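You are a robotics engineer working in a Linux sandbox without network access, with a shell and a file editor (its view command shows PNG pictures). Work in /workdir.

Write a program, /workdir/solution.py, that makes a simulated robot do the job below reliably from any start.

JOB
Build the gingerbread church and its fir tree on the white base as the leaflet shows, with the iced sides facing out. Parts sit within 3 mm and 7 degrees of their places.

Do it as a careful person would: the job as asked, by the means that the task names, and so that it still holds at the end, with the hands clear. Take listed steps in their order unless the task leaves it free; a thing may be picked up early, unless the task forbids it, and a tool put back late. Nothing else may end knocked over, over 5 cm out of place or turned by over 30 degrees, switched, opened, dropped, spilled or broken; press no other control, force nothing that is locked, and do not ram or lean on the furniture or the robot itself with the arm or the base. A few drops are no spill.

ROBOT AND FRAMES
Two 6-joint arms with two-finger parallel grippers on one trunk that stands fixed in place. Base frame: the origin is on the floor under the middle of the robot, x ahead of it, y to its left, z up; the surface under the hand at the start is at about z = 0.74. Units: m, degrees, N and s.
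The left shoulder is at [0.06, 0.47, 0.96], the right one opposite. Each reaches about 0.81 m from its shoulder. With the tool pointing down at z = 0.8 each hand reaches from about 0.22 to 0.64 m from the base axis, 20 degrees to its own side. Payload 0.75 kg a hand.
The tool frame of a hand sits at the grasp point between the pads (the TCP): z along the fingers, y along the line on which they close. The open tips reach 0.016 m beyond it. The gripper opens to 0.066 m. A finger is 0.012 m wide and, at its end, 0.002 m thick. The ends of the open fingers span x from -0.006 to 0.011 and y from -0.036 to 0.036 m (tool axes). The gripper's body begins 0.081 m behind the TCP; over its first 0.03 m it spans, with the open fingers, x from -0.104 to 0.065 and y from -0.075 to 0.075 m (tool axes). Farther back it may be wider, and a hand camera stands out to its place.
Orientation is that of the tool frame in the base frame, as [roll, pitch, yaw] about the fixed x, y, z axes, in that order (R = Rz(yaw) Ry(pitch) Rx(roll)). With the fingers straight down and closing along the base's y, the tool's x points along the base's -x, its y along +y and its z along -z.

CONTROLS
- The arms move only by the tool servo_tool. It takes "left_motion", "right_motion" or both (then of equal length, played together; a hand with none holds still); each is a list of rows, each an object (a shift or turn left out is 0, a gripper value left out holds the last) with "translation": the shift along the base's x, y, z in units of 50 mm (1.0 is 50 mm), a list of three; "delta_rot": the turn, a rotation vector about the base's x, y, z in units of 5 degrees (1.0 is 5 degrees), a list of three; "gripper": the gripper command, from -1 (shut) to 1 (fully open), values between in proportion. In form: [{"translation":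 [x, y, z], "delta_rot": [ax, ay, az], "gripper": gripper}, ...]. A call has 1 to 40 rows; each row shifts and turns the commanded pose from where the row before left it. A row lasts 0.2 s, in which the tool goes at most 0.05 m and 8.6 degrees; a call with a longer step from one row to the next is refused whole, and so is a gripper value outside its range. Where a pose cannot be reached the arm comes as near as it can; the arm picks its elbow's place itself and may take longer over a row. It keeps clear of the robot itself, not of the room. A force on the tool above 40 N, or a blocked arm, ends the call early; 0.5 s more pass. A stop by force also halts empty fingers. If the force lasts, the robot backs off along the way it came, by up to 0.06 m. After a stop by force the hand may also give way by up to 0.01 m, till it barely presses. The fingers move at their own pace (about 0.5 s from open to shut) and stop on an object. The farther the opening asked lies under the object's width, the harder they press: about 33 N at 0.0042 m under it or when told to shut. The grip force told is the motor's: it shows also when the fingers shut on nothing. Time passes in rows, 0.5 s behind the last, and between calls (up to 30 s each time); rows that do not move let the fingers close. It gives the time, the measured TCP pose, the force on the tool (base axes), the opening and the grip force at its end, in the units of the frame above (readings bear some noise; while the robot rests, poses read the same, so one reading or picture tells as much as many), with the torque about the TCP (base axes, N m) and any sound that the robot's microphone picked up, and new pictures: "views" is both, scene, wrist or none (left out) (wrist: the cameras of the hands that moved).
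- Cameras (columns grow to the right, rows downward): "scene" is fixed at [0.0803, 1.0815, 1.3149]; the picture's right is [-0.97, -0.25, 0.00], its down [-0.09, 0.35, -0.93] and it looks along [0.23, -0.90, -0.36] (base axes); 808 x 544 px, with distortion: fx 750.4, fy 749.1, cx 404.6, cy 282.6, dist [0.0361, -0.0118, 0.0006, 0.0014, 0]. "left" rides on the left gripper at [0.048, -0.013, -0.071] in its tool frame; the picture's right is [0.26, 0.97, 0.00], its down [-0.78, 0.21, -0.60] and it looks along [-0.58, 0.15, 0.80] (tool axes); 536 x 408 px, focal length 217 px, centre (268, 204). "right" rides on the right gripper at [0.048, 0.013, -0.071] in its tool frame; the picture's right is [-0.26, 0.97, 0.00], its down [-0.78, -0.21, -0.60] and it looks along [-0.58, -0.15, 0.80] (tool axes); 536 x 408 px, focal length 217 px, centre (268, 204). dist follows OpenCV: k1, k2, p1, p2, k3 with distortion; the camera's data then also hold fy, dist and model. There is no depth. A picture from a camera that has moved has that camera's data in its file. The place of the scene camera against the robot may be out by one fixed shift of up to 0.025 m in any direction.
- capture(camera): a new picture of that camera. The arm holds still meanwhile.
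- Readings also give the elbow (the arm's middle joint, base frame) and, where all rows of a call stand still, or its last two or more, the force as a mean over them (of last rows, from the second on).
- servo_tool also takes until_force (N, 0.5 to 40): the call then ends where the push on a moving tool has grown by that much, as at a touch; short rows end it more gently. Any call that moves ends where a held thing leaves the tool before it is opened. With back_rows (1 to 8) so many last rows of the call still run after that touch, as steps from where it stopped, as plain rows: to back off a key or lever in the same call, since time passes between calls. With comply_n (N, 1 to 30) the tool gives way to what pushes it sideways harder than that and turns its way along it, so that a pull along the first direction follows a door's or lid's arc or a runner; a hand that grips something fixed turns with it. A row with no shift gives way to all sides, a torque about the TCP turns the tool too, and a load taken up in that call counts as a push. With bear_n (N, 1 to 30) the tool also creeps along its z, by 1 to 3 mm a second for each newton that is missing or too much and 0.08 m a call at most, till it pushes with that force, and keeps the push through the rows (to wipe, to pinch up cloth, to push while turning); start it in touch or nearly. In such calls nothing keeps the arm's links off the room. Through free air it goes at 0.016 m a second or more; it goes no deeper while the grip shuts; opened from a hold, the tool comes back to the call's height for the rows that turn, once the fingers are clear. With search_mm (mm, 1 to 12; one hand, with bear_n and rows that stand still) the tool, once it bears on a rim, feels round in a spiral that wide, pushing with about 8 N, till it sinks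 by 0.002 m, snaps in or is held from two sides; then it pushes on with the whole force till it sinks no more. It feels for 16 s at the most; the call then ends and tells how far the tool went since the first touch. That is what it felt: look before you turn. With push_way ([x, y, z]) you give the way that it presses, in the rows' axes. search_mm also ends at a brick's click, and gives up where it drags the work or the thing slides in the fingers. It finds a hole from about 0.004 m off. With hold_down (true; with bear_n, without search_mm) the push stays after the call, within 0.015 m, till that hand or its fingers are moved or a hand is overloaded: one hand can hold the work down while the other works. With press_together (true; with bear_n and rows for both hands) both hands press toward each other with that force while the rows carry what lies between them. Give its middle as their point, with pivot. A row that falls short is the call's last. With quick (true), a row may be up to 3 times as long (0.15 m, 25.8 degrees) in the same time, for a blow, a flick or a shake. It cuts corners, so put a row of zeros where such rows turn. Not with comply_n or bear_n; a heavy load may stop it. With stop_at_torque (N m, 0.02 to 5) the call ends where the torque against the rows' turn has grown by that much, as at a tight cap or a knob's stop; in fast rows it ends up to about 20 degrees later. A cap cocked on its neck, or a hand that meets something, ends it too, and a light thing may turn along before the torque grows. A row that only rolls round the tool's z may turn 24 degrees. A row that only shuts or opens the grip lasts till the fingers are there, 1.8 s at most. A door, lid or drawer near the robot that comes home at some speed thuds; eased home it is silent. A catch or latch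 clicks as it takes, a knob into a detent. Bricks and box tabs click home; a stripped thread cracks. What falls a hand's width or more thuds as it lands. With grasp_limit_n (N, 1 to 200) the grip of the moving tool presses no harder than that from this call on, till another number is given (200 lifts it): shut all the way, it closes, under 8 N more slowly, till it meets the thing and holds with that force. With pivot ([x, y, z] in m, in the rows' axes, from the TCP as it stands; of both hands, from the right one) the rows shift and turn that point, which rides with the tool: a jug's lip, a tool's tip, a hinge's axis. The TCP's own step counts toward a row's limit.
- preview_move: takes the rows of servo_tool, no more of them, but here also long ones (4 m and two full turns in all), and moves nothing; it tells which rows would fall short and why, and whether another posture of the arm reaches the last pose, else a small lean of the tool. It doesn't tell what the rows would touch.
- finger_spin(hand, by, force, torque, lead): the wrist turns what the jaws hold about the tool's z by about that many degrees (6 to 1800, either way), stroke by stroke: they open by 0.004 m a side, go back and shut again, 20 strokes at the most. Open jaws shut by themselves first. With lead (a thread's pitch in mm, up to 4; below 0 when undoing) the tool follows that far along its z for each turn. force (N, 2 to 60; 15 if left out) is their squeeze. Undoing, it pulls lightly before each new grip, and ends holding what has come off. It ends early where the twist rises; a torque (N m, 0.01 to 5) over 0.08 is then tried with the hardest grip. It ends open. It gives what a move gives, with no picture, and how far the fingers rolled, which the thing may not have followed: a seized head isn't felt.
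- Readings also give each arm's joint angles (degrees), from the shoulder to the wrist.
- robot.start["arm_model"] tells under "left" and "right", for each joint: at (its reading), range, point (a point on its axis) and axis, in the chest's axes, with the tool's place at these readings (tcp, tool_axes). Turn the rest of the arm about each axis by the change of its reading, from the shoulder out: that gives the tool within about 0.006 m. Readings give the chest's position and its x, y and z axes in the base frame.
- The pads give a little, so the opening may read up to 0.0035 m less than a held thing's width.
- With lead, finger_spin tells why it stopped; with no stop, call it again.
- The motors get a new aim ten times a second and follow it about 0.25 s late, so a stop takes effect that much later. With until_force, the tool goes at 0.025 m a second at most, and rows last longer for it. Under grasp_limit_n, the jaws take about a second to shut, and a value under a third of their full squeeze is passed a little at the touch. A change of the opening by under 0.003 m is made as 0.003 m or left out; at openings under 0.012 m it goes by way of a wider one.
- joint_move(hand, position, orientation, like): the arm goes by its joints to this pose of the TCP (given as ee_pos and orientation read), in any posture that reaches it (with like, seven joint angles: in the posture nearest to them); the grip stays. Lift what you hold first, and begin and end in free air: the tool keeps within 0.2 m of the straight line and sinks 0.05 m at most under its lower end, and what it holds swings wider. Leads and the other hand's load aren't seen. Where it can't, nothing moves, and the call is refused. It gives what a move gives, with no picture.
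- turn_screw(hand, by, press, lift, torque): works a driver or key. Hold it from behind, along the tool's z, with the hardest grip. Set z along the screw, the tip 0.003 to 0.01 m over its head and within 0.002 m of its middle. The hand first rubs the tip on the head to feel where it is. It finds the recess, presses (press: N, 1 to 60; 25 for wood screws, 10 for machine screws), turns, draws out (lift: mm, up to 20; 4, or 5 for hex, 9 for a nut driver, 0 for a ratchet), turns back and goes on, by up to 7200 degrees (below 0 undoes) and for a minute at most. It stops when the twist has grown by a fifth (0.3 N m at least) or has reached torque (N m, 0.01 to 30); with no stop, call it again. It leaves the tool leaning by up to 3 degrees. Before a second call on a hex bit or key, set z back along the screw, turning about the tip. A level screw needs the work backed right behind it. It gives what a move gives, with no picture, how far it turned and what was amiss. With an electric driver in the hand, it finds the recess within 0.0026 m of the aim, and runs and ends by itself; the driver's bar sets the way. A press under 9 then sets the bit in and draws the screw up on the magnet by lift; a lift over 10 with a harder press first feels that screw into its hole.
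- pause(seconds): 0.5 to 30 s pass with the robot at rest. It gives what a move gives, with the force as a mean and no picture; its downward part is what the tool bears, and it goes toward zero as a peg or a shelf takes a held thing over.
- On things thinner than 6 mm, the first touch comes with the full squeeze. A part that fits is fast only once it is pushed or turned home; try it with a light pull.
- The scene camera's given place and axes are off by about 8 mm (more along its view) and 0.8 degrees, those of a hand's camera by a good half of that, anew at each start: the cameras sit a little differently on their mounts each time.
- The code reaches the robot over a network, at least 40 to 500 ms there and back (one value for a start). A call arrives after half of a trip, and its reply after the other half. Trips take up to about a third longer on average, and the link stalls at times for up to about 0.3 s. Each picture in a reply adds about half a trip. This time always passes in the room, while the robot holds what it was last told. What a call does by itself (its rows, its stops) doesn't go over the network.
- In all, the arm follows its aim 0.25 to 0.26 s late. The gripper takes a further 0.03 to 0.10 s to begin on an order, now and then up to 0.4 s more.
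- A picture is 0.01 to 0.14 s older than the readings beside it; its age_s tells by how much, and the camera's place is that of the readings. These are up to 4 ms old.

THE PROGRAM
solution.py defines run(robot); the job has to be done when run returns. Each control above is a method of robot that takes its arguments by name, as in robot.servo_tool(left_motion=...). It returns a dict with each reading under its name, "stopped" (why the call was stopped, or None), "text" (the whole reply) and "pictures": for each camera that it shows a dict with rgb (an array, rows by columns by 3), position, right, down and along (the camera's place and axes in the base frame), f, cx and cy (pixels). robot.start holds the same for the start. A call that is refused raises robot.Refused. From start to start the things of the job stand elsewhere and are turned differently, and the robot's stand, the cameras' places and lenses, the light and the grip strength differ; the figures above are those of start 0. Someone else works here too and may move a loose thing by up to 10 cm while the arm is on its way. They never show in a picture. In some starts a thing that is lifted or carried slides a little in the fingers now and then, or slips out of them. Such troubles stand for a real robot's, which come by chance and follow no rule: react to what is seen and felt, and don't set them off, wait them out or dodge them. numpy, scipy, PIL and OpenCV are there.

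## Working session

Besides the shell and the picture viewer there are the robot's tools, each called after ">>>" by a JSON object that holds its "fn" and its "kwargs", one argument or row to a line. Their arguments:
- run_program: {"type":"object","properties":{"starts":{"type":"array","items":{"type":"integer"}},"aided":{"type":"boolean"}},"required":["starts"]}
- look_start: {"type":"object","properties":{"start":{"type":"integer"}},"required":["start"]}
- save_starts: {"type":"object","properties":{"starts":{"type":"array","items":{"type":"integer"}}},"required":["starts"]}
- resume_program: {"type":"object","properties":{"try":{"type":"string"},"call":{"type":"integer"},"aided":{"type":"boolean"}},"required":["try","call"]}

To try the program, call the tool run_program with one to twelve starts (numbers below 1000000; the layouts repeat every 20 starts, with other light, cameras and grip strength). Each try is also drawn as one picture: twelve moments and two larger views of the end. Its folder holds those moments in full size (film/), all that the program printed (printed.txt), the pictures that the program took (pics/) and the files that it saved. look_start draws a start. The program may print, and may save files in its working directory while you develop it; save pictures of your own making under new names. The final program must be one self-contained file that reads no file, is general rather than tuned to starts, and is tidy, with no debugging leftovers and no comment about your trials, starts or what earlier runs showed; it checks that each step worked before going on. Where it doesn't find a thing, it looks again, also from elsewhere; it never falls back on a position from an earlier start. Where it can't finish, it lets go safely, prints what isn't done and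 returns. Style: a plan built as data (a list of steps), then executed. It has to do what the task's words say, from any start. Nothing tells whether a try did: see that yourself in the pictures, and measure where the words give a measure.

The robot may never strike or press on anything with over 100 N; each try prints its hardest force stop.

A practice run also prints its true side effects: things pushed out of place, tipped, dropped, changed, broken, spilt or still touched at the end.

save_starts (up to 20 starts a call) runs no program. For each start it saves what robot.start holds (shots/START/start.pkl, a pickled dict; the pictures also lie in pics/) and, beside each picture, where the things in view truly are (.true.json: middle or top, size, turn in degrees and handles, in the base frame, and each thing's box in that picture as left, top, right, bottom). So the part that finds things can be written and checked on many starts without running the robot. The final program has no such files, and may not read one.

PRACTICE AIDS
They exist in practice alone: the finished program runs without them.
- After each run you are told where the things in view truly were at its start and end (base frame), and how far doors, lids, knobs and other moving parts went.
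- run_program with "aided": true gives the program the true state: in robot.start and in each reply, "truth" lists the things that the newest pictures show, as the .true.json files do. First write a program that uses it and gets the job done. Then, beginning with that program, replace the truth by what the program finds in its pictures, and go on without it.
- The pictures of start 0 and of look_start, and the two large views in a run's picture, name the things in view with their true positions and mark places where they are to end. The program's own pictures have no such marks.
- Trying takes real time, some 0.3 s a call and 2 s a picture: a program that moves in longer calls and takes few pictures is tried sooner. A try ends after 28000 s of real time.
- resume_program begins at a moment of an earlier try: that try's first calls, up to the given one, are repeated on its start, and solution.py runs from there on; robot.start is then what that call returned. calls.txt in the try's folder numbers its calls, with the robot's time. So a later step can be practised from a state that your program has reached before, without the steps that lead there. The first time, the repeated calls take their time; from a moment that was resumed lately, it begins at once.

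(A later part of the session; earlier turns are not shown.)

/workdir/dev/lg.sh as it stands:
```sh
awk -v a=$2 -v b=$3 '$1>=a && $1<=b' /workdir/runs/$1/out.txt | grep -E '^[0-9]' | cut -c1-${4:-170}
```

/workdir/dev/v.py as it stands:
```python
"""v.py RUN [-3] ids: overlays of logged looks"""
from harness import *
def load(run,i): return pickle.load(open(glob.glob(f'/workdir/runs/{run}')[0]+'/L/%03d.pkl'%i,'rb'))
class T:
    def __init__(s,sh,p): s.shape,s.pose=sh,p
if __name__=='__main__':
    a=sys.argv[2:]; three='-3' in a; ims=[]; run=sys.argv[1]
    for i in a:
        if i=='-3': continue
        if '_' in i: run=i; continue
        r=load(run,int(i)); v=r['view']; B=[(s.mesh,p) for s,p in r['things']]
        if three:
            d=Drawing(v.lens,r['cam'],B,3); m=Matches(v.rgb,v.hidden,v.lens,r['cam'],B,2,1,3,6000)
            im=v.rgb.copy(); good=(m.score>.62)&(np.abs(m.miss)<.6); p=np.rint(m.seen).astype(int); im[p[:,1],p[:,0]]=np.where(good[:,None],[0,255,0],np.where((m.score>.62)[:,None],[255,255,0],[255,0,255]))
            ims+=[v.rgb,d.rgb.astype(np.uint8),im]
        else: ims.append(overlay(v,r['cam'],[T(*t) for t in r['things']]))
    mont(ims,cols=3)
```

```bash
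cd /workdir && bash dev/lg.sh 024_start46 292 336 150 | grep -v hover; echo ...; bash dev/lg.sh 024_start46 370 381 150 | grep -v hover; echo ...; bash dev/lg.sh 024_start46 412 472 150 | grep -v hover
```

```text
292 #126 r t869/1563 tower lid 279 0.69 2727 1.00 | 0.79 0.69 0.69 0.01
292 above [-0.40 -0.12 16.46 | 0.32 0.16 0.10]
294 peck 0 [ 0. -0.] [-0.74 -1.58 2.26 | -0.45 0.35 -0.10] 3.50 [-3.2  3.7  1.9] 17.00
295 peck 0 [ 0. -0.] [0.52 -0.16 0.72 | -0.05 0.06 -0.12] -1.24 [ 0.4 -1.6  5. ] 16.30
296 peck 0 [ 0. -0.] [0.66 0.35 0.43 | -0.04 -0.04 -0.14] -2.74 [-1.3  0.1  5.8] 16.50
297 #127 r t877/1585 tower lid 300 0.65 2497 1.00 | 0.80 0.65 0.52
297 seen [0.78 0.58 0.36 | 0.32 -0.15 -0.04]
297 EVENT skew tower lid [-2.  2.  0.]
298 #128 l t880/1599 tower lid 930 0.08 21242 0.96 | 0.63 0.08 0.24 0.25 0.05
298 line [0.55 0.82 -1.86 | -0.25 -0.19 -0.07] [ 11.  -11.2  -2. ]
299 line [-0.64 -0.29 0.06 | -0.24 -0.05 0.13] [ 11.5 -11.1  -1.8]
300 line [-0.65 -0.54 -0.16 | -0.14 -0.05 0.14] [ 5.9 -6.2 -0.9]
301 line [-0.18 0.04 1.31 | 0.06 -0.05 -0.07] [-6.4  7.2 -0.7]
303 #129 l t888/1621 tower lid 769 0.27 12908 0.96 | 0.77 0.27 0.31
304 #130 r t891/1627 tower lid 472 0.71 3052 1.00 | 0.79 0.71 0.71
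304 PLACED tower lid [-1.77 -1.99 0.75 | 0.22 0.05 -0.20] [-2.   1.8  0.8]
304 EVENT strayed roof [-0.5  2.4  0.7]
306 #131 r t903/1642 roof 2085 0.77 15957 0.96 | 0.75 0.77 0.76
307 #132 r t906/1647 roof 2041 0.72 15823 0.96 | 0.67 0.72 0.74
308 #133 r t909/1653 roof 2190 0.62 19340 0.91 | 0.59 0.62 0.57
308 grasp [-1.84 -0.62 1.59 | 0.20 -0.06 -0.12]
310 shut 4.30 18.70 16.20
312 shut 4.71 19.00 14.60
313 #134 r t918/1676 roof 2735 0.54 26045 0.94 | 0.52 0.43 0.44 0.54 TAKEN [-0.09 0.01 0.17 | -0.01 0.00 0.01]
313 line [-0.54 0.50 0.56 | 0.28 -0.35 0.15] [-11.2 -10.4  -2.1]
314 line [0.15 0.41 0.82 | -0.05 -0.12 0.04] [ 4.6  4.9 -4.4]
315 line [0.63 0.29 -0.04 | -0.27 -0.12 0.08] [15.  13.6 -1.9]
316 line [-0.35 0.42 -0.04 | -0.05 -0.12 0.04] [14.3 11.7 -2.1]
318 #135 r t926/1697 roof 2185 0.77 17253 0.96 | 0.83 0.77 0.76 0.76
318 PLACED roof [-0.42 -0.17 0.07 | 0.88 0.06 -0.01] [-0.2  0.4  0.3]
318 EVENT strayed tower lid [-2.   1.8  0.2]
320 #136 l t939/1715 tower lid 924 0.42 13565 0.97 | 0.79 0.42 0.21
321 #137 l t941/1721 tower lid 893 0.46 13153 0.97 | 0.75 0.46 0.26 0.23
322 #138 l t946/1728 tower lid 1309 0.41 24019 0.97 | 0.75 0.41 0.22
322 grasp [-1.06 -0.70 1.21 | -0.07 -0.27 -0.08]
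325 shut 5.50 55.50 13.50
327 shut 6.11 55.50 15.30
328 #139 l t955/1752 tower lid 1187 0.27 23889 0.97 | 0.72 0.09 0.26 0.27 TAKEN [-0.34 -0.26 -2.45 | 0.46 -2.00 0.01]
328 line [-1.36 -1.72 1.85 | -1.99 0.45 0.03] [-7.9  7.8  0.5]
329 line [-0.73 0.36 1.46 | -0.27 -0.22 -0.18] [ 10.  -10.    0.7]
330 line [-0.42 1.26 0.71 | 0.32 -0.00 0.00] [ 1.2 -2.8  5.9]
331 line [0.64 1.35 0.90 | 0.32 0.10 0.01] [-6.9  9.   0.8]
332 #140 l t961/1773 tower lid 1196 0.26 23907 0.97 | 0.70 0.26 0.32
332 line [1.20 1.04 -0.05 | -0.20 -0.04 -0.19] [ 6.5 -8.  -2.5]
333 line [0.38 -0.23 1.27 | -0.20 0.03 -0.20] [ 8.  -9.3  0.3]
335 #141 l t967/1790 tower lid 975 0.22 14192 0.97 | 0.80 0.22 0.23
335 PLACED tower lid [0.39 -0.18 2.57 | -0.20 0.02 -0.23] [-0.2 -0.4  2.6]
335 STEP 12 fir tree foot
335 transfer 1.5 fir tree foot left [12.  0. 40.] t20
336 #142 l t978/1805 fir tree foot 295 0.49 1809 0.98 | 0.67 0.39 0.38 0.49 TAKEN [-2.22 -0.25 0.27 | -0.32 4.00 -0.49]
...
371 peck 0 [ 0. -0.] [0.20 0.34 3.26 | 0.22 0.11 -0.14] 4.00 [ 1.6 -3.   2.7] 18.50
372 peck 0 [ 0. -0.] [-0.36 0.72 0.85 | 0.40 0.32 -0.06] -0.24 [ 0.  -0.7  3.5] 19.40
373 peck 0 [ 0. -0.] [-0.75 0.86 -0.36 | 0.50 0.43 -0.17] -2.50 [ 1.2 -2.9  6.4] 19.00
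374 #158 r t1073/2012 spire foot 135 0.76 945 0.96 | 0.80 0.55 0.54 0.76 TAKEN [-0.16 0.01 6.51 | 0.32 -0.66 -0.04]
375 #159 l t1076/2025 spire foot 262 0.01 2959 0.91 | 0.57 0.01 0.03 0.01 0.02
375 seen [-2.45 0.03 -8.12 | 0.94 1.06 -0.23]
375 EVENT skew spire foot [-2.1 -1.9  0. ]
376 #160 l t1081/2042 spire foot 377 0.30 3780 0.93 | 0.65 0.00 0.00 0.30 TAKEN [-0.47 -0.15 -8.66 | 1.16 5.57 0.02] 0.00
376 line [2.59 0.79 9.26 | 1.33 -5.07 -0.53] [ 0.4 -0.1 -4.4]
377 line [0.53 -0.59 2.07 | 0.05 -0.40 0.11] [  9.2 -10.6   1.6]
378 line [-0.73 0.37 0.88 | 0.23 0.41 0.01] [ 4.2 -4.1  8.1]
380 #161 l t1090/2063 spire foot 400 0.32 2903 0.91 | 0.69 0.32 0.31 0.10
381 #162 r t1094/2069 spire foot 545 0.62 2569 0.95 | 0.82 0.46 0.62 TAKEN [0.19 -0.25 -0.39 | 0.36 -0.32 0.61] 0.49
381 PLACED spire foot [0.33 0.27 -0.52 | 0.66 0.13 0.47] [-0.1 -1.2 -0.5]
381 STEP 14 fir tree top
381 transfer 1.1 fir tree top left [ 0.  0. 55.] t10
...
412 #175 r t1203/2296 spire top 902 0.77 4695 0.98 | 0.84 0.77 0.79 0.79
412 above [0.10 0.46 55.25 | 0.33 -0.18 0.52]
414 peck 0 [ 0. -0.] [-0.02 -0.03 20.95 | -0.15 -0.14 0.03] 19.50 [ 0.9 -0.1  2.9] 20.10
415 peck 0 [ 0. -0.] [-0.13 -0.05 19.35 | -0.15 -0.14 0.04] 17.45 [ 1.  -0.4  3.2] 20.20
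416 peck 0 [ 0. -0.] [-0.23 0.03 17.94 | -0.15 -0.15 0.15] 15.85 [ 0.3 -0.8  4. ] 20.50
417 peck 0 [ 0. -0.] [0.57 -0.02 12.71 | -0.14 -0.25 0.30] 10.94 [ 0.4 -0.3  3.6] 20.50
418 peck 0 [ 0. -0.] [1.06 0.12 7.47 | -0.24 -0.35 0.27] 5.71 [ 0.6 -1.3  3.4] 20.30
419 peck 0 [ 0. -0.] [1.04 0.28 2.07 | -0.14 -0.36 0.38] 0.47 [ 0.5 -0.3  3.7] 20.50
420 peck 0 [ 0. -0.] [-0.23 -0.22 0.12 | -0.24 -0.06 0.45] -2.50 [ 3.7 -1.7 10.5] 20.20
421 #176 r t1217/2339 spire top 417 0.86 1865 0.99 | 0.86
421 seen [0.74 -0.44 -0.12 | 0.02 -0.05 0.28]
421 EVENT skew spire top [-2.2  1.7  0. ]
422 #177 l t1218/2349 spire top 413 0.28 2220 0.87 | 0.79 0.28 0.29 0.30
422 line [-1.70 -0.29 -1.40 | -0.05 -0.11 -0.18] [11.2 -8.3 -1.4]
423 line [-0.73 0.12 -0.17 | -0.06 -0.13 0.01] [ 11.7 -10.3  -0.3]
424 line [0.35 0.04 0.14 | 0.03 -0.13 0.07] [ 6.9 -6.1 -2.2]
426 #178 l t1226/2372 spire top 278 0.01 1756 0.93 | 0.77 0.01 0.01 0.07 0.03
427 #179 r t1229/2377 spire top 951 0.84 3888 0.98 | 0.76
427 PLACED spire top [3.87 1.54 0.84 | 0.48 -0.24 0.42] [-2.   1.6  0.5]
427 TROUBLE the spire top sits 4 mm and 1 degrees off
428 #180 l t1232/2382 spire top 213 0.30 952 0.93 | 0.75
428 transfer 1.4 spire top left [ 0.  0. 64.] t20
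430 #181 l t1248/2405 spire top 463 0.39 3072 0.96 | 0.50 0.48 0.39 0.34 0.38
431 #182 l t1252/2413 spire top 821 0.35 6337 0.95 | 0.35 0.33 0.29 0.35 0.37 0.24
431 grasp [-0.49 1.38 2.50 | 0.24 -0.14 0.20]
433 shut 3.10 7.50 21.00
434 #183 l t1260/2429 spire top 619 0.26 6062 0.95 | 0.50 0.50 0.26 0.34 0.00
435 #184 l t1270/2451 spire top 578 0.37 5445 0.94 | 0.60 0.37 0.28 0.02
438 #185 r t1280/2474 spire top 895 0.67 4642 0.98 | 0.57 0.67 0.73 0.73
438 above [0.47 -0.48 54.12 | -0.22 -0.25 0.32]
443 peck 0 [ 0. -0.] [1.14 0.22 15.42 | 0.15 -0.20 0.03] 19.50 [ 12.8 -10.2   1.8] 12.10
444 peck 0 [ 0. -0.] [1.70 -0.26 5.81 | 0.15 -0.20 0.01] 8.41 [-0.1 -0.5  4.1] 12.50
445 peck 0 [ 0. -0.] [-1.98 -0.66 1.43 | -0.14 0.49 0.19] -1.19 [ 4.1 -4.6  9.9] 12.60
446 #186 r t1294/2518 spire top 416 0.03 1808 0.57 | 0.56 0.03 0.00 0.03 0.00
446 seen [-2.01 -0.18 0.93 | -0.13 0.49 0.10]
447 #187 l t1298/2533 spire top 571 0.03 5964 0.88 | 0.30 0.27 0.23 0.03 0.00 0.04 0.02
447 line [-0.69 -0.09 -0.99 | 0.03 0.08 -0.03] [-6.9  5.  -1.7]
448 line [-0.25 -0.56 0.19 | -0.04 0.01 0.00] [ 1.6 -1.1 -4.1]
449 line [0.65 0.06 -1.51 | 0.06 -0.09 0.08] [ 2.9 -2.1 -2.6]
450 line [0.49 -0.31 1.98 | -0.03 -0.10 0.19] [ 0.1  0.2 -5. ]
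451 #188 l t1305/2551 spire top 557 0.01 5956 0.89 | 0.29 0.25 0.21 0.01 0.00 0.03 0.04
451 line [0.52 0.06 -1.70 | 0.16 0.00 0.05] [ 3.  -1.7  2.7]
452 line [0.46 0.76 0.03 | 0.04 -0.16 -0.31] [ 0.4 -0.7 -4.5]
454 #189 l t1313/2573 spire top 471 0.00 3289 0.71 | 0.40 0.36 0.33 0.00 0.00 0.03 0.01
455 #190 r t1318/2581 spire top 933 0.02 3852 0.63 | 0.66 0.02 0.01 0.01 0.00
455 PLACED spire top [2.62 0.10 1.69 | 0.35 -0.28 0.10] [-0.7  0.3  1.4]
455 TROUBLE the spire top is not where it was
456 #191 l t1323/2589 spire top 272 0.01 1702 0.82 | 0.44 0.39
458 #192 l t1333/2602 gable wall 50 0.60 242 0.78 | 0.44 0.40
459 #193 l t1337/2608 spire foot 812 0.01 4733 0.68 | 0.45 0.41
460 #194 l t1340/2614 fir tree top 156 0.51 778 0.96 | 0.42 0.39
461 #195 l t1344/2619 spire foot 413 0.00 2564 0.79 | 0.60
461 seen spire top [464.9 145.9 916.2] [ 0.3  0.  -1. ] -291 0.05 -305 0.05 -255 0.09 -255 0.09
461 seen spire top [ 437.8 -311.9  749.5] [-0.  0.  1.] -53 0.22 -55 0.22
461 seen spire top [227.2 224.9 749.4] [-0. -0.  1.] -265 0.01 -267 0.00
461 seen spire top [227.7  55.7 749.4] [-0.  0.  1.] -214 0.08 -208 0.09
461 seen spire top [ 437.8 -310.5  749.6] [ 0. -0.  1.] -32 0.28 -39 0.26
461 seen spire top [230.  160.  749.4] [-0. -0.  1.] -262 0.00 -231 0.00
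461 seen spire top [572.5 217.4 749.4] [-0. -0.  1.] -355 0.01 -352 0.02
461 seen spire top [ 527.8 -305.8  749.5] [-0.  0.  1.] -81 0.14 -69 0.17
461 seen spire top [227.7  57.5 749.4] [-0.  0.  1.] -202 0.09 -208 0.08
461 seen spire top [227.4 222.5 749.4] [-0. -0.  1.] -276 0.00 -276 0.00
461 seen spire top [227.7  53.7 749.4] [-0.  0.  1.] -215 0.08 -223 0.07
461 seen spire top [228.   31.4 749.4] [-0.  0.  1.] -149 0.10 -168 0.07
461 seen spire top [227.3 227.4 749.4] [-0. -0.  1.] -261 0.00 -262 0.00
461 seen spire top [572.6 212.3 749.4] [-0.  0.  1.] -357 0.00 -355 0.00
461 seen spire top [230.  157.5 749.4] [-0. -0.  1.] -235 0.00 -236 0.00
461 seen spire top [227.4 222.5 749.4] [-0. -0.  1.] -276 0.00 -276 0.00
461 seen spire top [ 437.5 -200.7  749.4] [-0.  0.  1.] -71 0.12 -41 0.15
461 seen spire top [227.5  12.5 749.4] [-0. -0.  1.] -179 0.04 -187 0.02
461 seen spire top [575.1 225.  749.4] [-0.  0.  1.] -348 0.00 -345 0.00
461 seen spire top [227.3 227.4 749.4] [-0. -0.  1.] -261 0.00 -262 0.00
461 seen spire top [ 437.6 -312.2  749.4] [-0. -0.  1.] -53 0.22 -54 0.22
461 seen spire top [572.5 192.5 749.4] [-0. -0.  1.] -345 0.00 -336 0.00
461 seen spire top [227.6  -7.5 749.4] [-0. -0.  1.] -181 0.02 -177 0.03
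461 seen spire top [ 232.5 -104.7  749.4] [-0. -0.  1.] -409 0.01 -409 0.01
461 seen spire top [229.9 165.1 749.4] [-0. -0.  1.] -273 0.00 -274 0.00
461 seen spire top [579.9  83.2 749.5] [-0.  0.  1.] -351 0.10 -342 0.10
461 seen spire top [572.8 172.4 749.4] [-0. -0.  1.] -347 0.00 -344 0.00
461 seen spire top [579.7   3.2 749.4] [-0.  0.  1.] -505 0.04 -529 0.04
461 seen spire top [ 572.5 -297.4  749.5] [-0. -0.  1.] -193 0.00 -188 0.01
461 seen spire top [ 232.5 -107.2  749.4] [-0. -0.  1.] -411 0.00 -401 0.01
461 seen spire top [ 232.6 -102.2  749.4] [-0. -0.  1.] -399 0.01 -411 0.01
461 seen spire top [579.9  89.4 749.4] [0. 0. 1.] -337 0.10 -387 0.06
462 #196 l t1371/2671 spire foot 277 0.01 2290 0.94 | 0.51 0.47
463 #197 l t1376/2678 spire foot 619 0.03 3055 0.70 | 0.47 0.44
464 #198 l t1378/2682 spire foot 627 0.04 3059 0.70 | 0.47 0.43
465 #199 l t1381/2687 spire foot 517 0.02 2688 0.70 | 0.35 0.31 0.26
465 seen spire top [455.6 146.1 911.7] [ 0.1 -0.2 -1. ] -541 0.02 -554 0.02 -501 0.02 -501 0.02
465 seen spire top [ 437.8 -310.8  749.6] [ 0. -0.  1.] -31 0.28 -49 0.24
465 seen spire top [227.2 224.9 749.4] [-0. -0.  1.] -267 0.00 -268 0.00
465 seen spire top [572.5 217.4 749.4] [-0. -0.  1.] -355 0.01 -355 0.01
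465 seen spire top [ 437.8 -310.9  749.5] [ 0. -0.  1.] -26 0.29 -48 0.24
465 seen spire top [ 527.9 -312.6  749.6] [ 0. -0.  1.] -72 0.16 -64 0.18
465 seen spire top [572.5 214.8 749.4] [-0. -0.  1.] -371 0.00 -367 0.00
465 seen spire top [ 437.8 -310.9  749.6] [ 0. -0.  1.] -30 0.29 -41 0.26
465 seen spire top [227.4 222.5 749.4] [-0. -0.  1.] -277 0.00 -276 0.00
465 seen spire top [227.3 227.5 749.4] [-0. -0.  1.] -262 0.00 -265 0.00
465 seen spire top [232.5 144.8 749.4] [-0. -0.  1.] -647 0.00 -626 0.01
465 seen spire top [ 437.6 -198.2  749.4] [0. 0. 1.] -70 0.11 -45 0.13
465 seen spire top [227.3 227.5 749.4] [-0. -0.  1.] -262 0.00 -265 0.00
465 seen spire top [589.3 237.4 749.4] [ 0. -0.  1.] -269 0.00 -276 0.00
465 seen spire top [ 574.7 -139.8  749.4] [-0. -0.  1.] -439 0.01 -440 0.01
465 seen spire top [229.4  89.2 749.4] [-0.  0.  1.] -317 0.04 -306 0.05
465 seen spire top [572.5 195.  749.4] [-0. -0.  1.] -373 0.03 -372 0.03
465 seen spire top [ 574.9 -180.   749.5] [-0.  0.  1.] -361 0.01 -369 0.01
465 seen spire top [229.4  92.4 749.4] [-0. -0.  1.] -309 0.04 -295 0.04
465 seen spire top [ 574.9 -142.5  749.4] [-0. -0.  1.] -402 0.01 -429 0.01
465 seen spire top [232.7 175.1 749.4] [-0. -0.  1.] -322 0.04 -320 0.04
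465 seen spire top [ 575.  -182.4  749.5] [-0. -0.  1.] -364 0.01 -364 0.01
465 seen spire top [227.5 210.  749.4] [-0. -0.  1.] -273 0.00 -273 0.00
465 seen spire top [580.   82.8 749.4] [-0.  0.  1.] -511 0.10 -669 0.05
465 seen spire top [580.2 169.4 749.4] [-0.  0.  1.] -579 0.04 -590 0.04
465 seen spire top [ 527.8 -174.1  749.5] [-0. -0.  1.] -202 0.05 -193 0.07
465 seen spire top [ 575.  -137.6  749.4] [-0.  0.  1.] -452 0.01 -455 0.01
465 seen spire top [229.5  84.6 749.4] [-0. -0.  1.] -325 0.05 -309 0.05
465 seen spire top [580.   89.4 749.4] [-0.  0.  1.] -534 0.10 -781 0.02
465 seen spire top [580.1 107.6 749.4] [-0.  0.  1.] -619 0.10 -637 0.10
465 seen spire top [232.6 174.  749.4] [-0. -0.  1.] -331 0.04 -320 0.05
465 seen spire top [447.5  95.  749.4] [-0. -0.  1.] -14 0.00 -14 0.00
465 seen spire top [574.4   2.9 749.4] [-0. -0.  1.] -712 0.01 -723 0.01
465 seen spire top [579.9  83.3 749.4] [-0.  0.  1.] -512 0.11 -529 0.11
465 seen spire top [574.7 -37.3 749.4] [-0. -0.  1.] -582 0.01 -577 0.02
465 seen spire top [575.5   0.3 749.4] [-0. -0.  1.] -729 0.00 -735 0.01
465 seen spire top [ 232.5 -104.9  749.4] [-0. -0.  1.] -402 0.02 -403 0.02
465 seen spire top [ 575.  -202.4  749.5] [-0. -0.  1.] -348 0.02 -356 0.01
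465 seen spire top [229.5  65.9 749.4] [-0.  0.  1.] -361 0.05 -340 0.06
465 seen spire top [ 232.6 -209.9  749.5] [-0. -0.  1.] -359 0.02 -355 0.02
465 seen spire top [227.7  15.  749.4] [-0. -0.  1.] -273 0.02 -262 0.03
465 seen spire top [575.5  13.2 749.4] [-0.  0.  1.] -742 0.01 -753 0.00
465 seen spire top [ 232.5 -207.4  749.5] [-0. -0.  1.] -364 0.02 -353 0.02
465 seen spire top [575.  -42.7 749.4] [-0. -0.  1.] -576 0.02 -579 0.01
465 seen spire top [232.5 -17.3 749.4] [-0. -0.  1.] -359 0.01 -354 0.01
465 seen spire top [ 232.5 -110.   749.4] [-0. -0.  1.] -418 0.02 -420 0.02
465 seen spire top [ 232.6 -185.   749.5] [-0. -0.  1.] -381 0.02 -382 0.02
465 seen spire top [ 575.  -222.5  749.5] [-0.  0.  1.] -327 0.02 -327 0.02
465 seen spire top [450.   95.  749.4] [-0. -0.  1.] -14 0.00 -14 0.00
465 seen spire top [ 232.5 -102.5  749.4] [-0. -0.  1.] -402 0.02 -396 0.02
465 seen spire top [ 232.5 -132.4  749.4] [-0. -0.  1.] -448 0.02 -449 0.02
465 seen spire top [ 572.6 -247.4  749.5] [-0. -0.  1.] -321 0.01 -322 0.01
465 seen spire top [575.1 -62.4 749.4] [-0.  0.  1.] -558 0.01 -546 0.01
465 seen spire top [ 232.4 -212.1  749.5] [-0. -0.  1.] -373 0.01 -384 0.01
465 seen spire top [232.5 -82.2 749.4] [-0. -0.  1.] -412 0.01 -410 0.01
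465 seen spire top [ 232.5 -307.3  749.5] [-0. -0.  1.] -254 0.03 -245 0.04
465 seen spire top [512.5 -17.5 749.4] [-0.  0.  1.] -84 0.00 -83 0.00
465 seen spire top [ 572.  -117.1  749.4] [-0.  0.  1.] -440 0.00 -436 0.00
465 seen spire top [ 572.  -267.5  749.5] [-0. -0.  1.] -315 0.00 -315 0.00
465 seen spire top [ 232.5 -264.9  749.5] [-0. -0.  1.] -312 0.02 -314 0.02
465 seen spire top [ 232.5 -302.   749.5] [-0. -0.  1.] -242 0.05 -244 0.05
465 seen spire top [232.4 -62.2 749.4] [-0. -0.  1.] -391 0.01 -390 0.01
466 #200 l t1415/2771 roof 2007 0.86 17173 0.99 | 0.71
467 #201 l t1418/2777 spire foot 489 0.01 2392 0.77 | 0.46 0.42
468 #202 l t1422/2782 fir tree top 159 0.94 1115 0.98 | 0.68
469 #203 l t1423/2784 fir tree top 160 0.94 1123 0.97 | 0.66
469 seen spire top [438.  130.9 901.1] [-0.1  0.5 -0.8] -258 0.11 -569 0.01 -446 0.02 -446 0.02
469 seen spire top [422.9 343.7 749.3] [-0.  0.  1.] 57 0.39 -36 0.32
469 seen spire top [ 437.  -311.7  749.4] [-0.  0.  1.] -25 0.30 -41 0.26
469 seen spire top [390.  485.  749.4] [ 0. -0.  1.] -189 0.01 -189 0.01
469 seen spire top [ 437.2 -206.7  749.4] [-0.  0.  1.] -98 0.23 -131 0.18
469 seen spire top [227.2 227.5 749.4] [-0. -0.  1.] -336 0.01 -340 0.01
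469 seen spire top [ 437.  -311.7  749.4] [-0.  0.  1.] -25 0.30 -39 0.27
469 seen spire top [ 527.8 -313.7  749.5] [0. 0. 1.] 48 0.44 97 0.50
469 seen spire top [422.9 430.9 749.4] [0. 0. 1.] 31 0.39 -51 0.27
469 seen spire top [ 528.  -175.   749.4] [-0.  0.  1.] -293 0.13 -303 0.12
469 seen spire top [572.5 217.4 749.4] [-0. -0.  1.] -578 0.01 -575 0.01
469 seen spire top [572.2 222.7 749.4] [-0. -0.  1.] -570 0.00 -564 0.00
469 seen spire top [ 437.3 -199.1  749.4] [-0.  0.  1.] -107 0.23 -112 0.22
469 seen spire top [572.6 214.8 749.4] [-0. -0.  1.] -597 0.00 -587 0.00
469 seen spire top [447.5  95.  749.4] [-0. -0.  1.] -14 0.00 -14 0.00
469 seen spire top [528.1 256.6 749.4] [0. 0. 1.] -165 0.19 -155 0.20
469 seen spire top [392.5 485.  749.4] [ 0. -0.  1.] -192 0.00 -196 0.00
469 seen spire top [227.1 225.  749.4] [-0. -0.  1.] -358 0.00 -366 0.00
469 seen spire top [312.8 404.8 749.4] [ 0. -0.  1.] 157 0.61 127 0.59
469 transfer 1.1 spire top left [ 0.  0. 64.] t20
470 #204 l t1449/2831 spire top 322 0.04 1978 0.15 | 0.80 0.04 0.00 0.00 0.00
470 TROUBLE the spire top is not where it was
471 #205 l t1453/2836 spire top 220 0.03 1078 0.16 | 0.71
472 #206 l t1456/2839 fir tree top 0 0.00 0 0.00 | 0.79
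```

```bash
cd /workdir/dev && python v.py 024_start46 176 177 178 179 180 183 184 185 186 187 188 189
```

```text
(no output)
```

View /tmp/m.png

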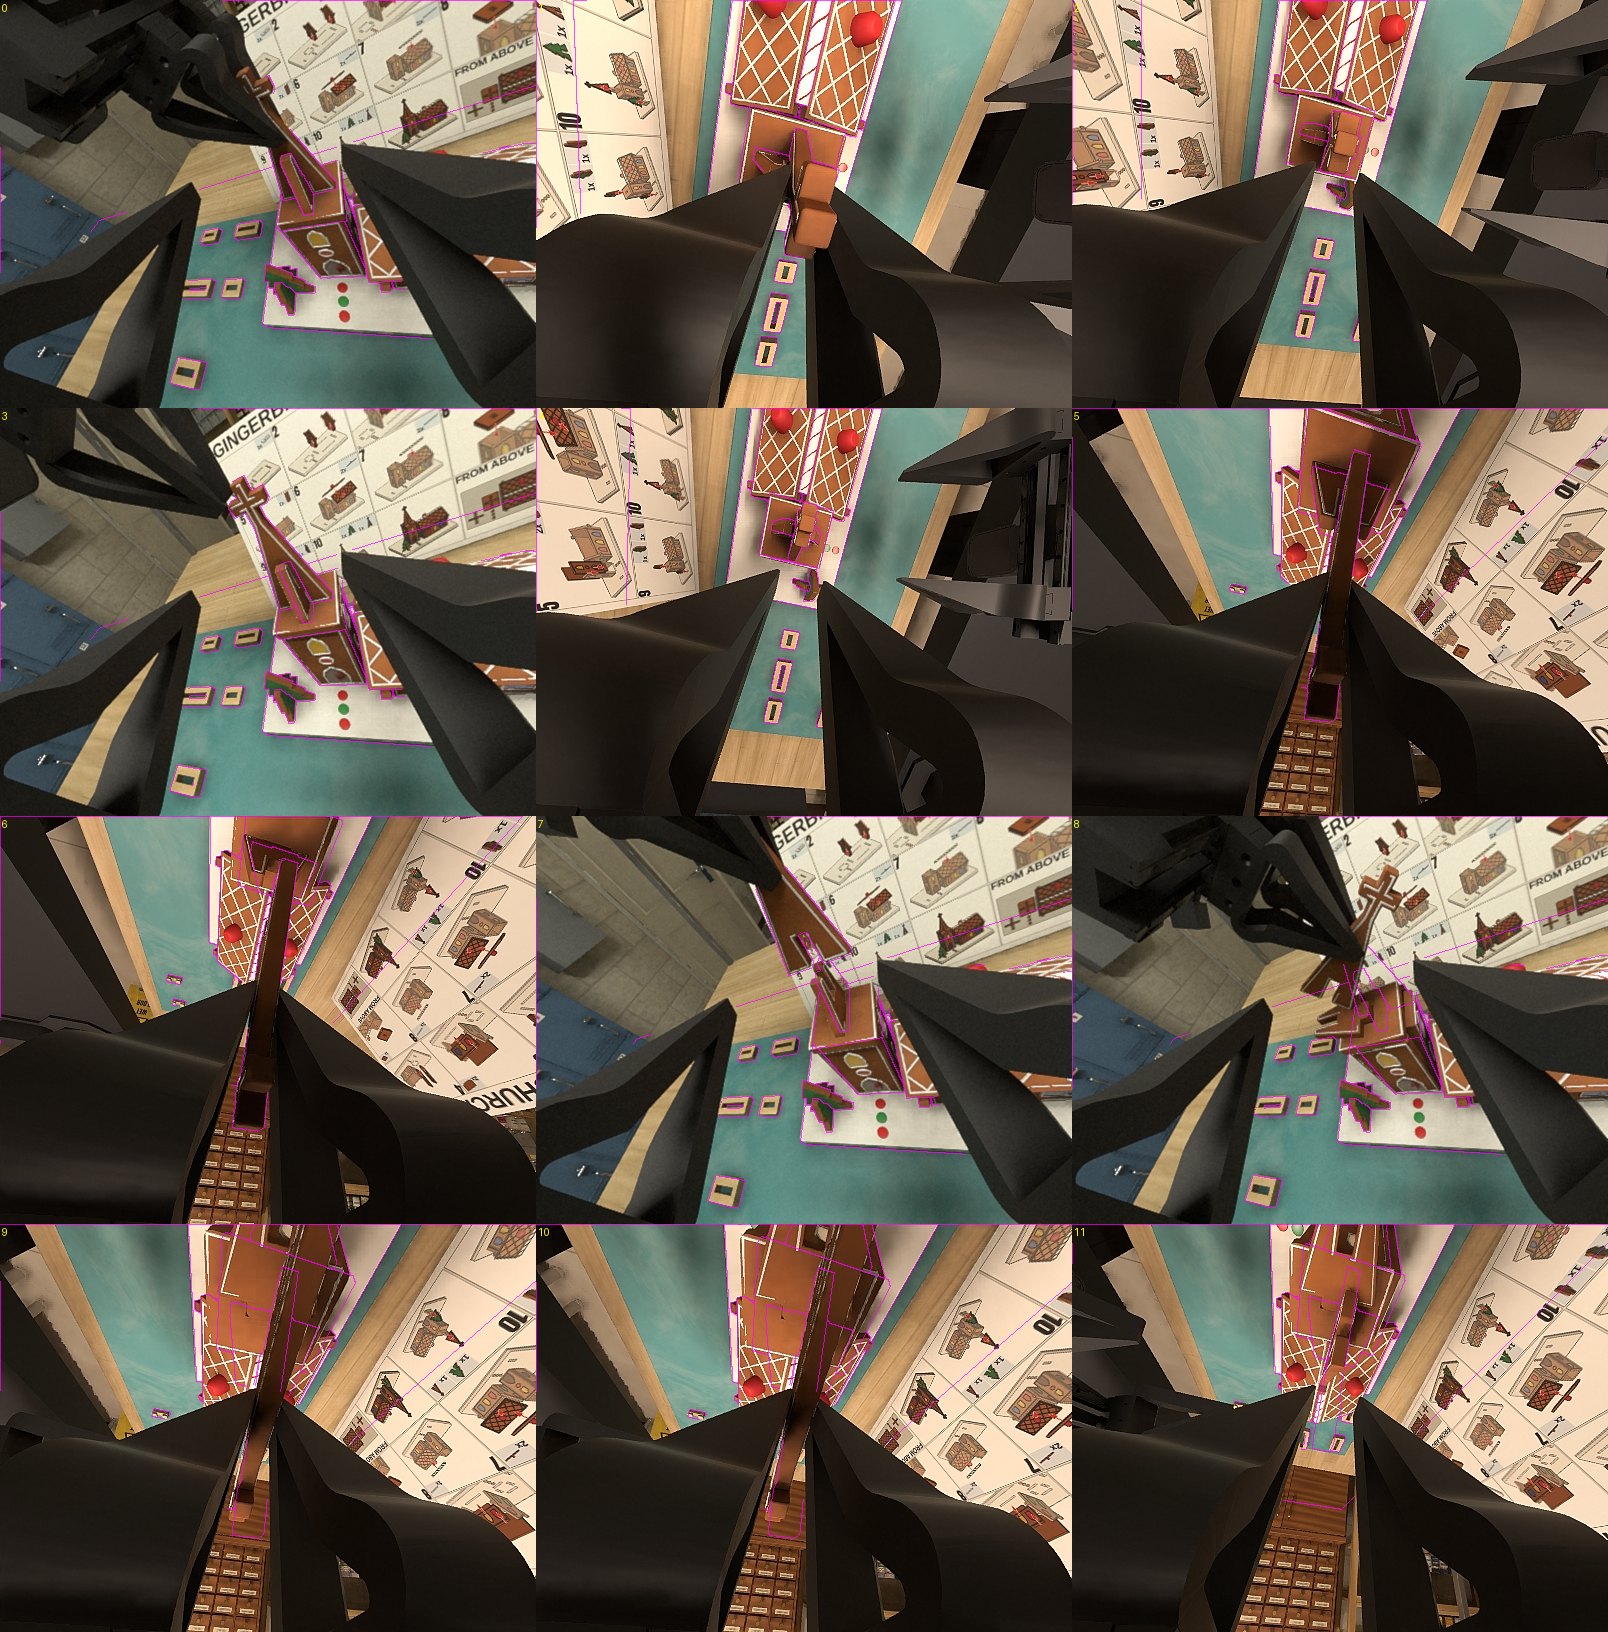

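```bash
cd /workdir/dev && python v.py 024_start46 -3 128 158 159 178; cd ..; bash dev/lg.sh 024_start52 119 182 150 | grep -v hover | cut -c1-140 | head -70
```

```text
120 #63 r t351/650 long wall 1164 0.49 10862 0.94 | 0.83 0.49 0.35 0.27
121 #64 r t356/660 long wall 1283 0.34 10899 0.95 | 0.78 0.34 0.32 0.26
121 above [0.10 2.11 20.17 | 0.23 0.22 -0.23]
123 peck 0 [ 0. -0.] [-0.29 0.20 10.37 | 0.04 0.10 0.11] 8.50 [ -9.9 -10.8   1. ] 23.90
124 peck 0 [ 0. -0.] [1.24 0.05 5.67 | -0.33 -0.11 -0.07] 6.87 [ -8.9 -11.1   0.7] 23.90
125 peck 0 [ 0. -0.] [0.84 0.52 0.36 | -0.23 -0.11 0.08] -1.33 [-0.2 -0.3  3.3] 24.10
126 #65 r t363/674 long wall 1210 0.36 10378 0.95 | 0.75 0.36 0.39 0.43
126 seen [0.74 0.40 0.49 | -0.41 0.05 0.14]
128 #66 r t368/685 long wall 354 0.66 3550 1.00 | 0.72 0.49 0.50 0.66 TAKEN [4.87 2.67 2.77 | 2.73 0.67 0.09]
128 PLACED long wall [6.08 5.39 3.68 | 4.73 -0.44 0.06] [ 2.5 -5.8  3.5]
128 TROUBLE the long wall sits 7 mm and 5 degrees off
128 transfer 0.5 long wall left [ 0.  0. 52.] t10
130 #67 l t379/699 long wall 670 0.41 4196 0.96 | 0.81 0.41 0.48 0.44
131 #68 l t382/704 long wall 1178 0.51 9099 0.96 | 0.77 0.34 0.51 TAKEN [-4.22 -3.88 -0.55 | -3.53 0.35 -0.06] 0.52
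131 grasp [0.63 -5.21 2.23 | -0.42 -3.72 -0.32]
134 shut 3.10 6.70 23.70
135 #69 l t390/716 long wall 793 0.50 6085 0.98 | 0.75 0.23 0.50 TAKEN [2.22 -0.68 -3.48 | -0.58 0.32 0.20] 0.27
136 #70 l t398/733 long wall 837 0.48 6533 0.96 | 0.92 0.48 0.49 0.27
139 #71 r t411/755 long wall 764 0.68 3955 0.91 | 0.80 0.32 0.68 TAKEN [-1.42 -0.04 2.63 | 0.26 -0.25 0.08]
140 #72 l t413/761 long wall 806 0.51 6091 0.98 | 0.83 0.23 0.48 TAKEN [1.12 0.37 -2.39 | -0.41 0.11 0.33] 0.51 TAKEN [1.12 0.24 -3.10 | -0.
141 #73 r t416/766 long wall 752 0.72 3862 0.91 | 0.81 0.46 0.72 TAKEN [-0.77 -0.17 0.90 | 0.02 0.04 -0.12]
142 #74 l t418/772 long wall 792 0.48 6093 0.97 | 0.83 0.21 0.48 TAKEN [1.14 0.17 -2.50 | -0.23 0.18 0.27] 0.50 0.25
143 #75 l t423/782 long wall 820 0.47 6387 0.97 | 0.84 0.36 0.47 TAKEN [0.61 -0.13 -0.60 | 0.22 1.03 -0.28] 0.25
143 above [0.30 0.07 17.91 | -0.56 0.57 0.35]
146 peck 0 [ 0. -0.] [-0.08 1.98 15.71 | 0.30 -0.25 -0.14] 8.50 [-4.5  7.5  6.9] 24.00
148 peck 1 [-0.1 -0.1] [-0.33 0.73 15.57 | 0.23 0.06 -0.06] 12.21 [1.1 0.4 3.7] 24.10
149 peck 1 [-0.1 -0.1] [-0.63 0.82 14.77 | 0.22 0.06 -0.16] 10.71 [0.7 0.9 7.4] 23.50
150 #76 r t432/803 long wall 873 0.79 4721 0.91 | 0.81 0.67 0.79 TAKEN [-0.83 -0.39 0.92 | 0.46 0.51 -0.56] 0.79
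151 #77 l t435/811 long wall 804 0.51 6661 0.96 | 0.77 0.02 0.47 TAKEN [1.86 0.23 -3.29 | -0.10 0.42 0.51] 0.51 TAKEN [1.88 -0.02 -4.74 | -0
152 #78 r t437/819 long wall 896 0.81 4746 0.91 | 0.81 0.62 0.81 TAKEN [-0.58 -0.59 0.44 | -0.02 0.55 -0.71] 0.81
153 #79 l t440/826 long wall 823 0.52 6632 0.97 | 0.79 0.00 0.52 TAKEN [1.81 0.43 -3.68 | 0.02 0.30 0.57] 0.45 0.00
153 seen [2.03 0.40 12.06 | -0.52 -0.24 -0.18]
155 peck 2 [0.1 0.2] [-1.08 0.74 13.97 | 0.13 0.01 0.38] 8.56 [ 3.6 -0.7 10.7] 23.50
157 peck 3 [0.1 0.1] [-0.38 0.79 15.26 | 0.31 0.01 -0.08] 10.47 [-7.8  8.7  4.1] 23.00
158 peck 3 [0.1 0.1] [-0.37 1.28 15.26 | 0.31 0.01 0.02] 8.97 [ 0.6  0.3 12.6] 23.90
160 peck 4 [0.  0.3] [-0.38 0.44 14.86 | 0.00 -0.09 -0.24] 11.77 [-1.6  3.7  3.9] 23.60
161 peck 4 [0.  0.3] [-0.59 0.45 14.68 | 0.01 0.02 -0.14] 10.27 [-1.8  4.   6.1] 23.60
162 #80 l t451/856 long wall 786 0.51 6660 0.96 | 0.78 0.51 0.51 0.22
163 #81 r t454/864 long wall 860 0.82 4742 0.91 | 0.83 0.51 0.82 TAKEN [-0.46 -0.33 1.15 | 0.15 0.57 -0.60]
164 #82 l t456/871 long wall 825 0.51 6547 0.96 | 0.74 0.00 0.45 TAKEN [1.50 0.50 -2.69 | 0.00 0.46 0.41] 0.51 TAKEN [1.50 0.37 -3.46 | 0.00
165 #83 r t459/881 long wall 863 0.79 4707 0.91 | 0.83 0.57 0.79 TAKEN [-0.41 -0.42 0.75 | -0.04 0.49 -0.60] 0.78
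166 #84 l t461/889 long wall 786 0.48 6462 0.97 | 0.73 0.25 0.48 TAKEN [1.37 -0.46 -3.72 | -0.25 1.08 -0.15] 0.40
166 seen [0.30 0.32 9.69 | -0.45 0.32 0.24]
171 peck 5 [ 0.3 -0.5] [-0.74 -0.08 8.16 | 0.07 0.05 -0.03] 6.19 [-5.2  6.7  2.5] 23.50
172 peck 5 [ 0.3 -0.5] [-0.53 -0.00 8.04 | 0.06 -0.05 -0.03] 4.66 [-3.6  5.   3.9] 23.80
173 peck 5 [ 0.3 -0.5] [-0.54 0.40 5.76 | 0.06 0.05 -0.03] 3.16 [-3.7  5.5  4.3] 23.70
174 peck 5 [ 0.3 -0.5] [-0.33 0.58 3.06 | 0.06 0.05 0.06] -1.24 [-3.2  5.7  5.2] 24.10
175 #85 r t471/916 long wall 725 0.70 3798 0.89 | 0.82 0.70 0.79 0.01
176 #86 l t474/925 long wall 736 0.43 6360 0.96 | 0.62 0.17 0.43 TAKEN [0.87 -0.25 -3.65 | 0.01 1.58 -0.38] 0.00
177 #87 r t476/933 long wall 729 0.81 3786 0.89 | 0.80 0.62 0.81 TAKEN [-0.10 -0.20 0.86 | 0.08 0.38 -0.32] 0.00
178 #88 l t479/941 long wall 725 0.43 6306 0.96 | 0.64 0.01 0.43 TAKEN [1.02 0.08 -3.64 | -0.21 0.90 0.11] 0.42 0.00
178 seen [0.32 0.33 0.41 | 0.03 0.78 0.15]
180 #89 l t484/952 long wall 444 0.62 3436 1.00 | 0.82 0.52 0.59 0.62 TAKEN [-1.78 9.20 2.34 | 8.67 1.13 0.09]
181 #90 r t486/955 long wall 899 0.85 4608 0.90 | 0.82
181 PLACED long wall [0.35 -0.18 0.02 | -0.19 0.35 0.17] [-0.1 -0.6  0. ]
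181 STEP 4 narrow tower wall
181 transfer 0.5 narrow tower wall left [  0.   0. 108.] t0
182 #91 l t490/963 narrow tower wall 370 0.68 1828 1.00 | 0.86 0.68 0.73 0.67
```

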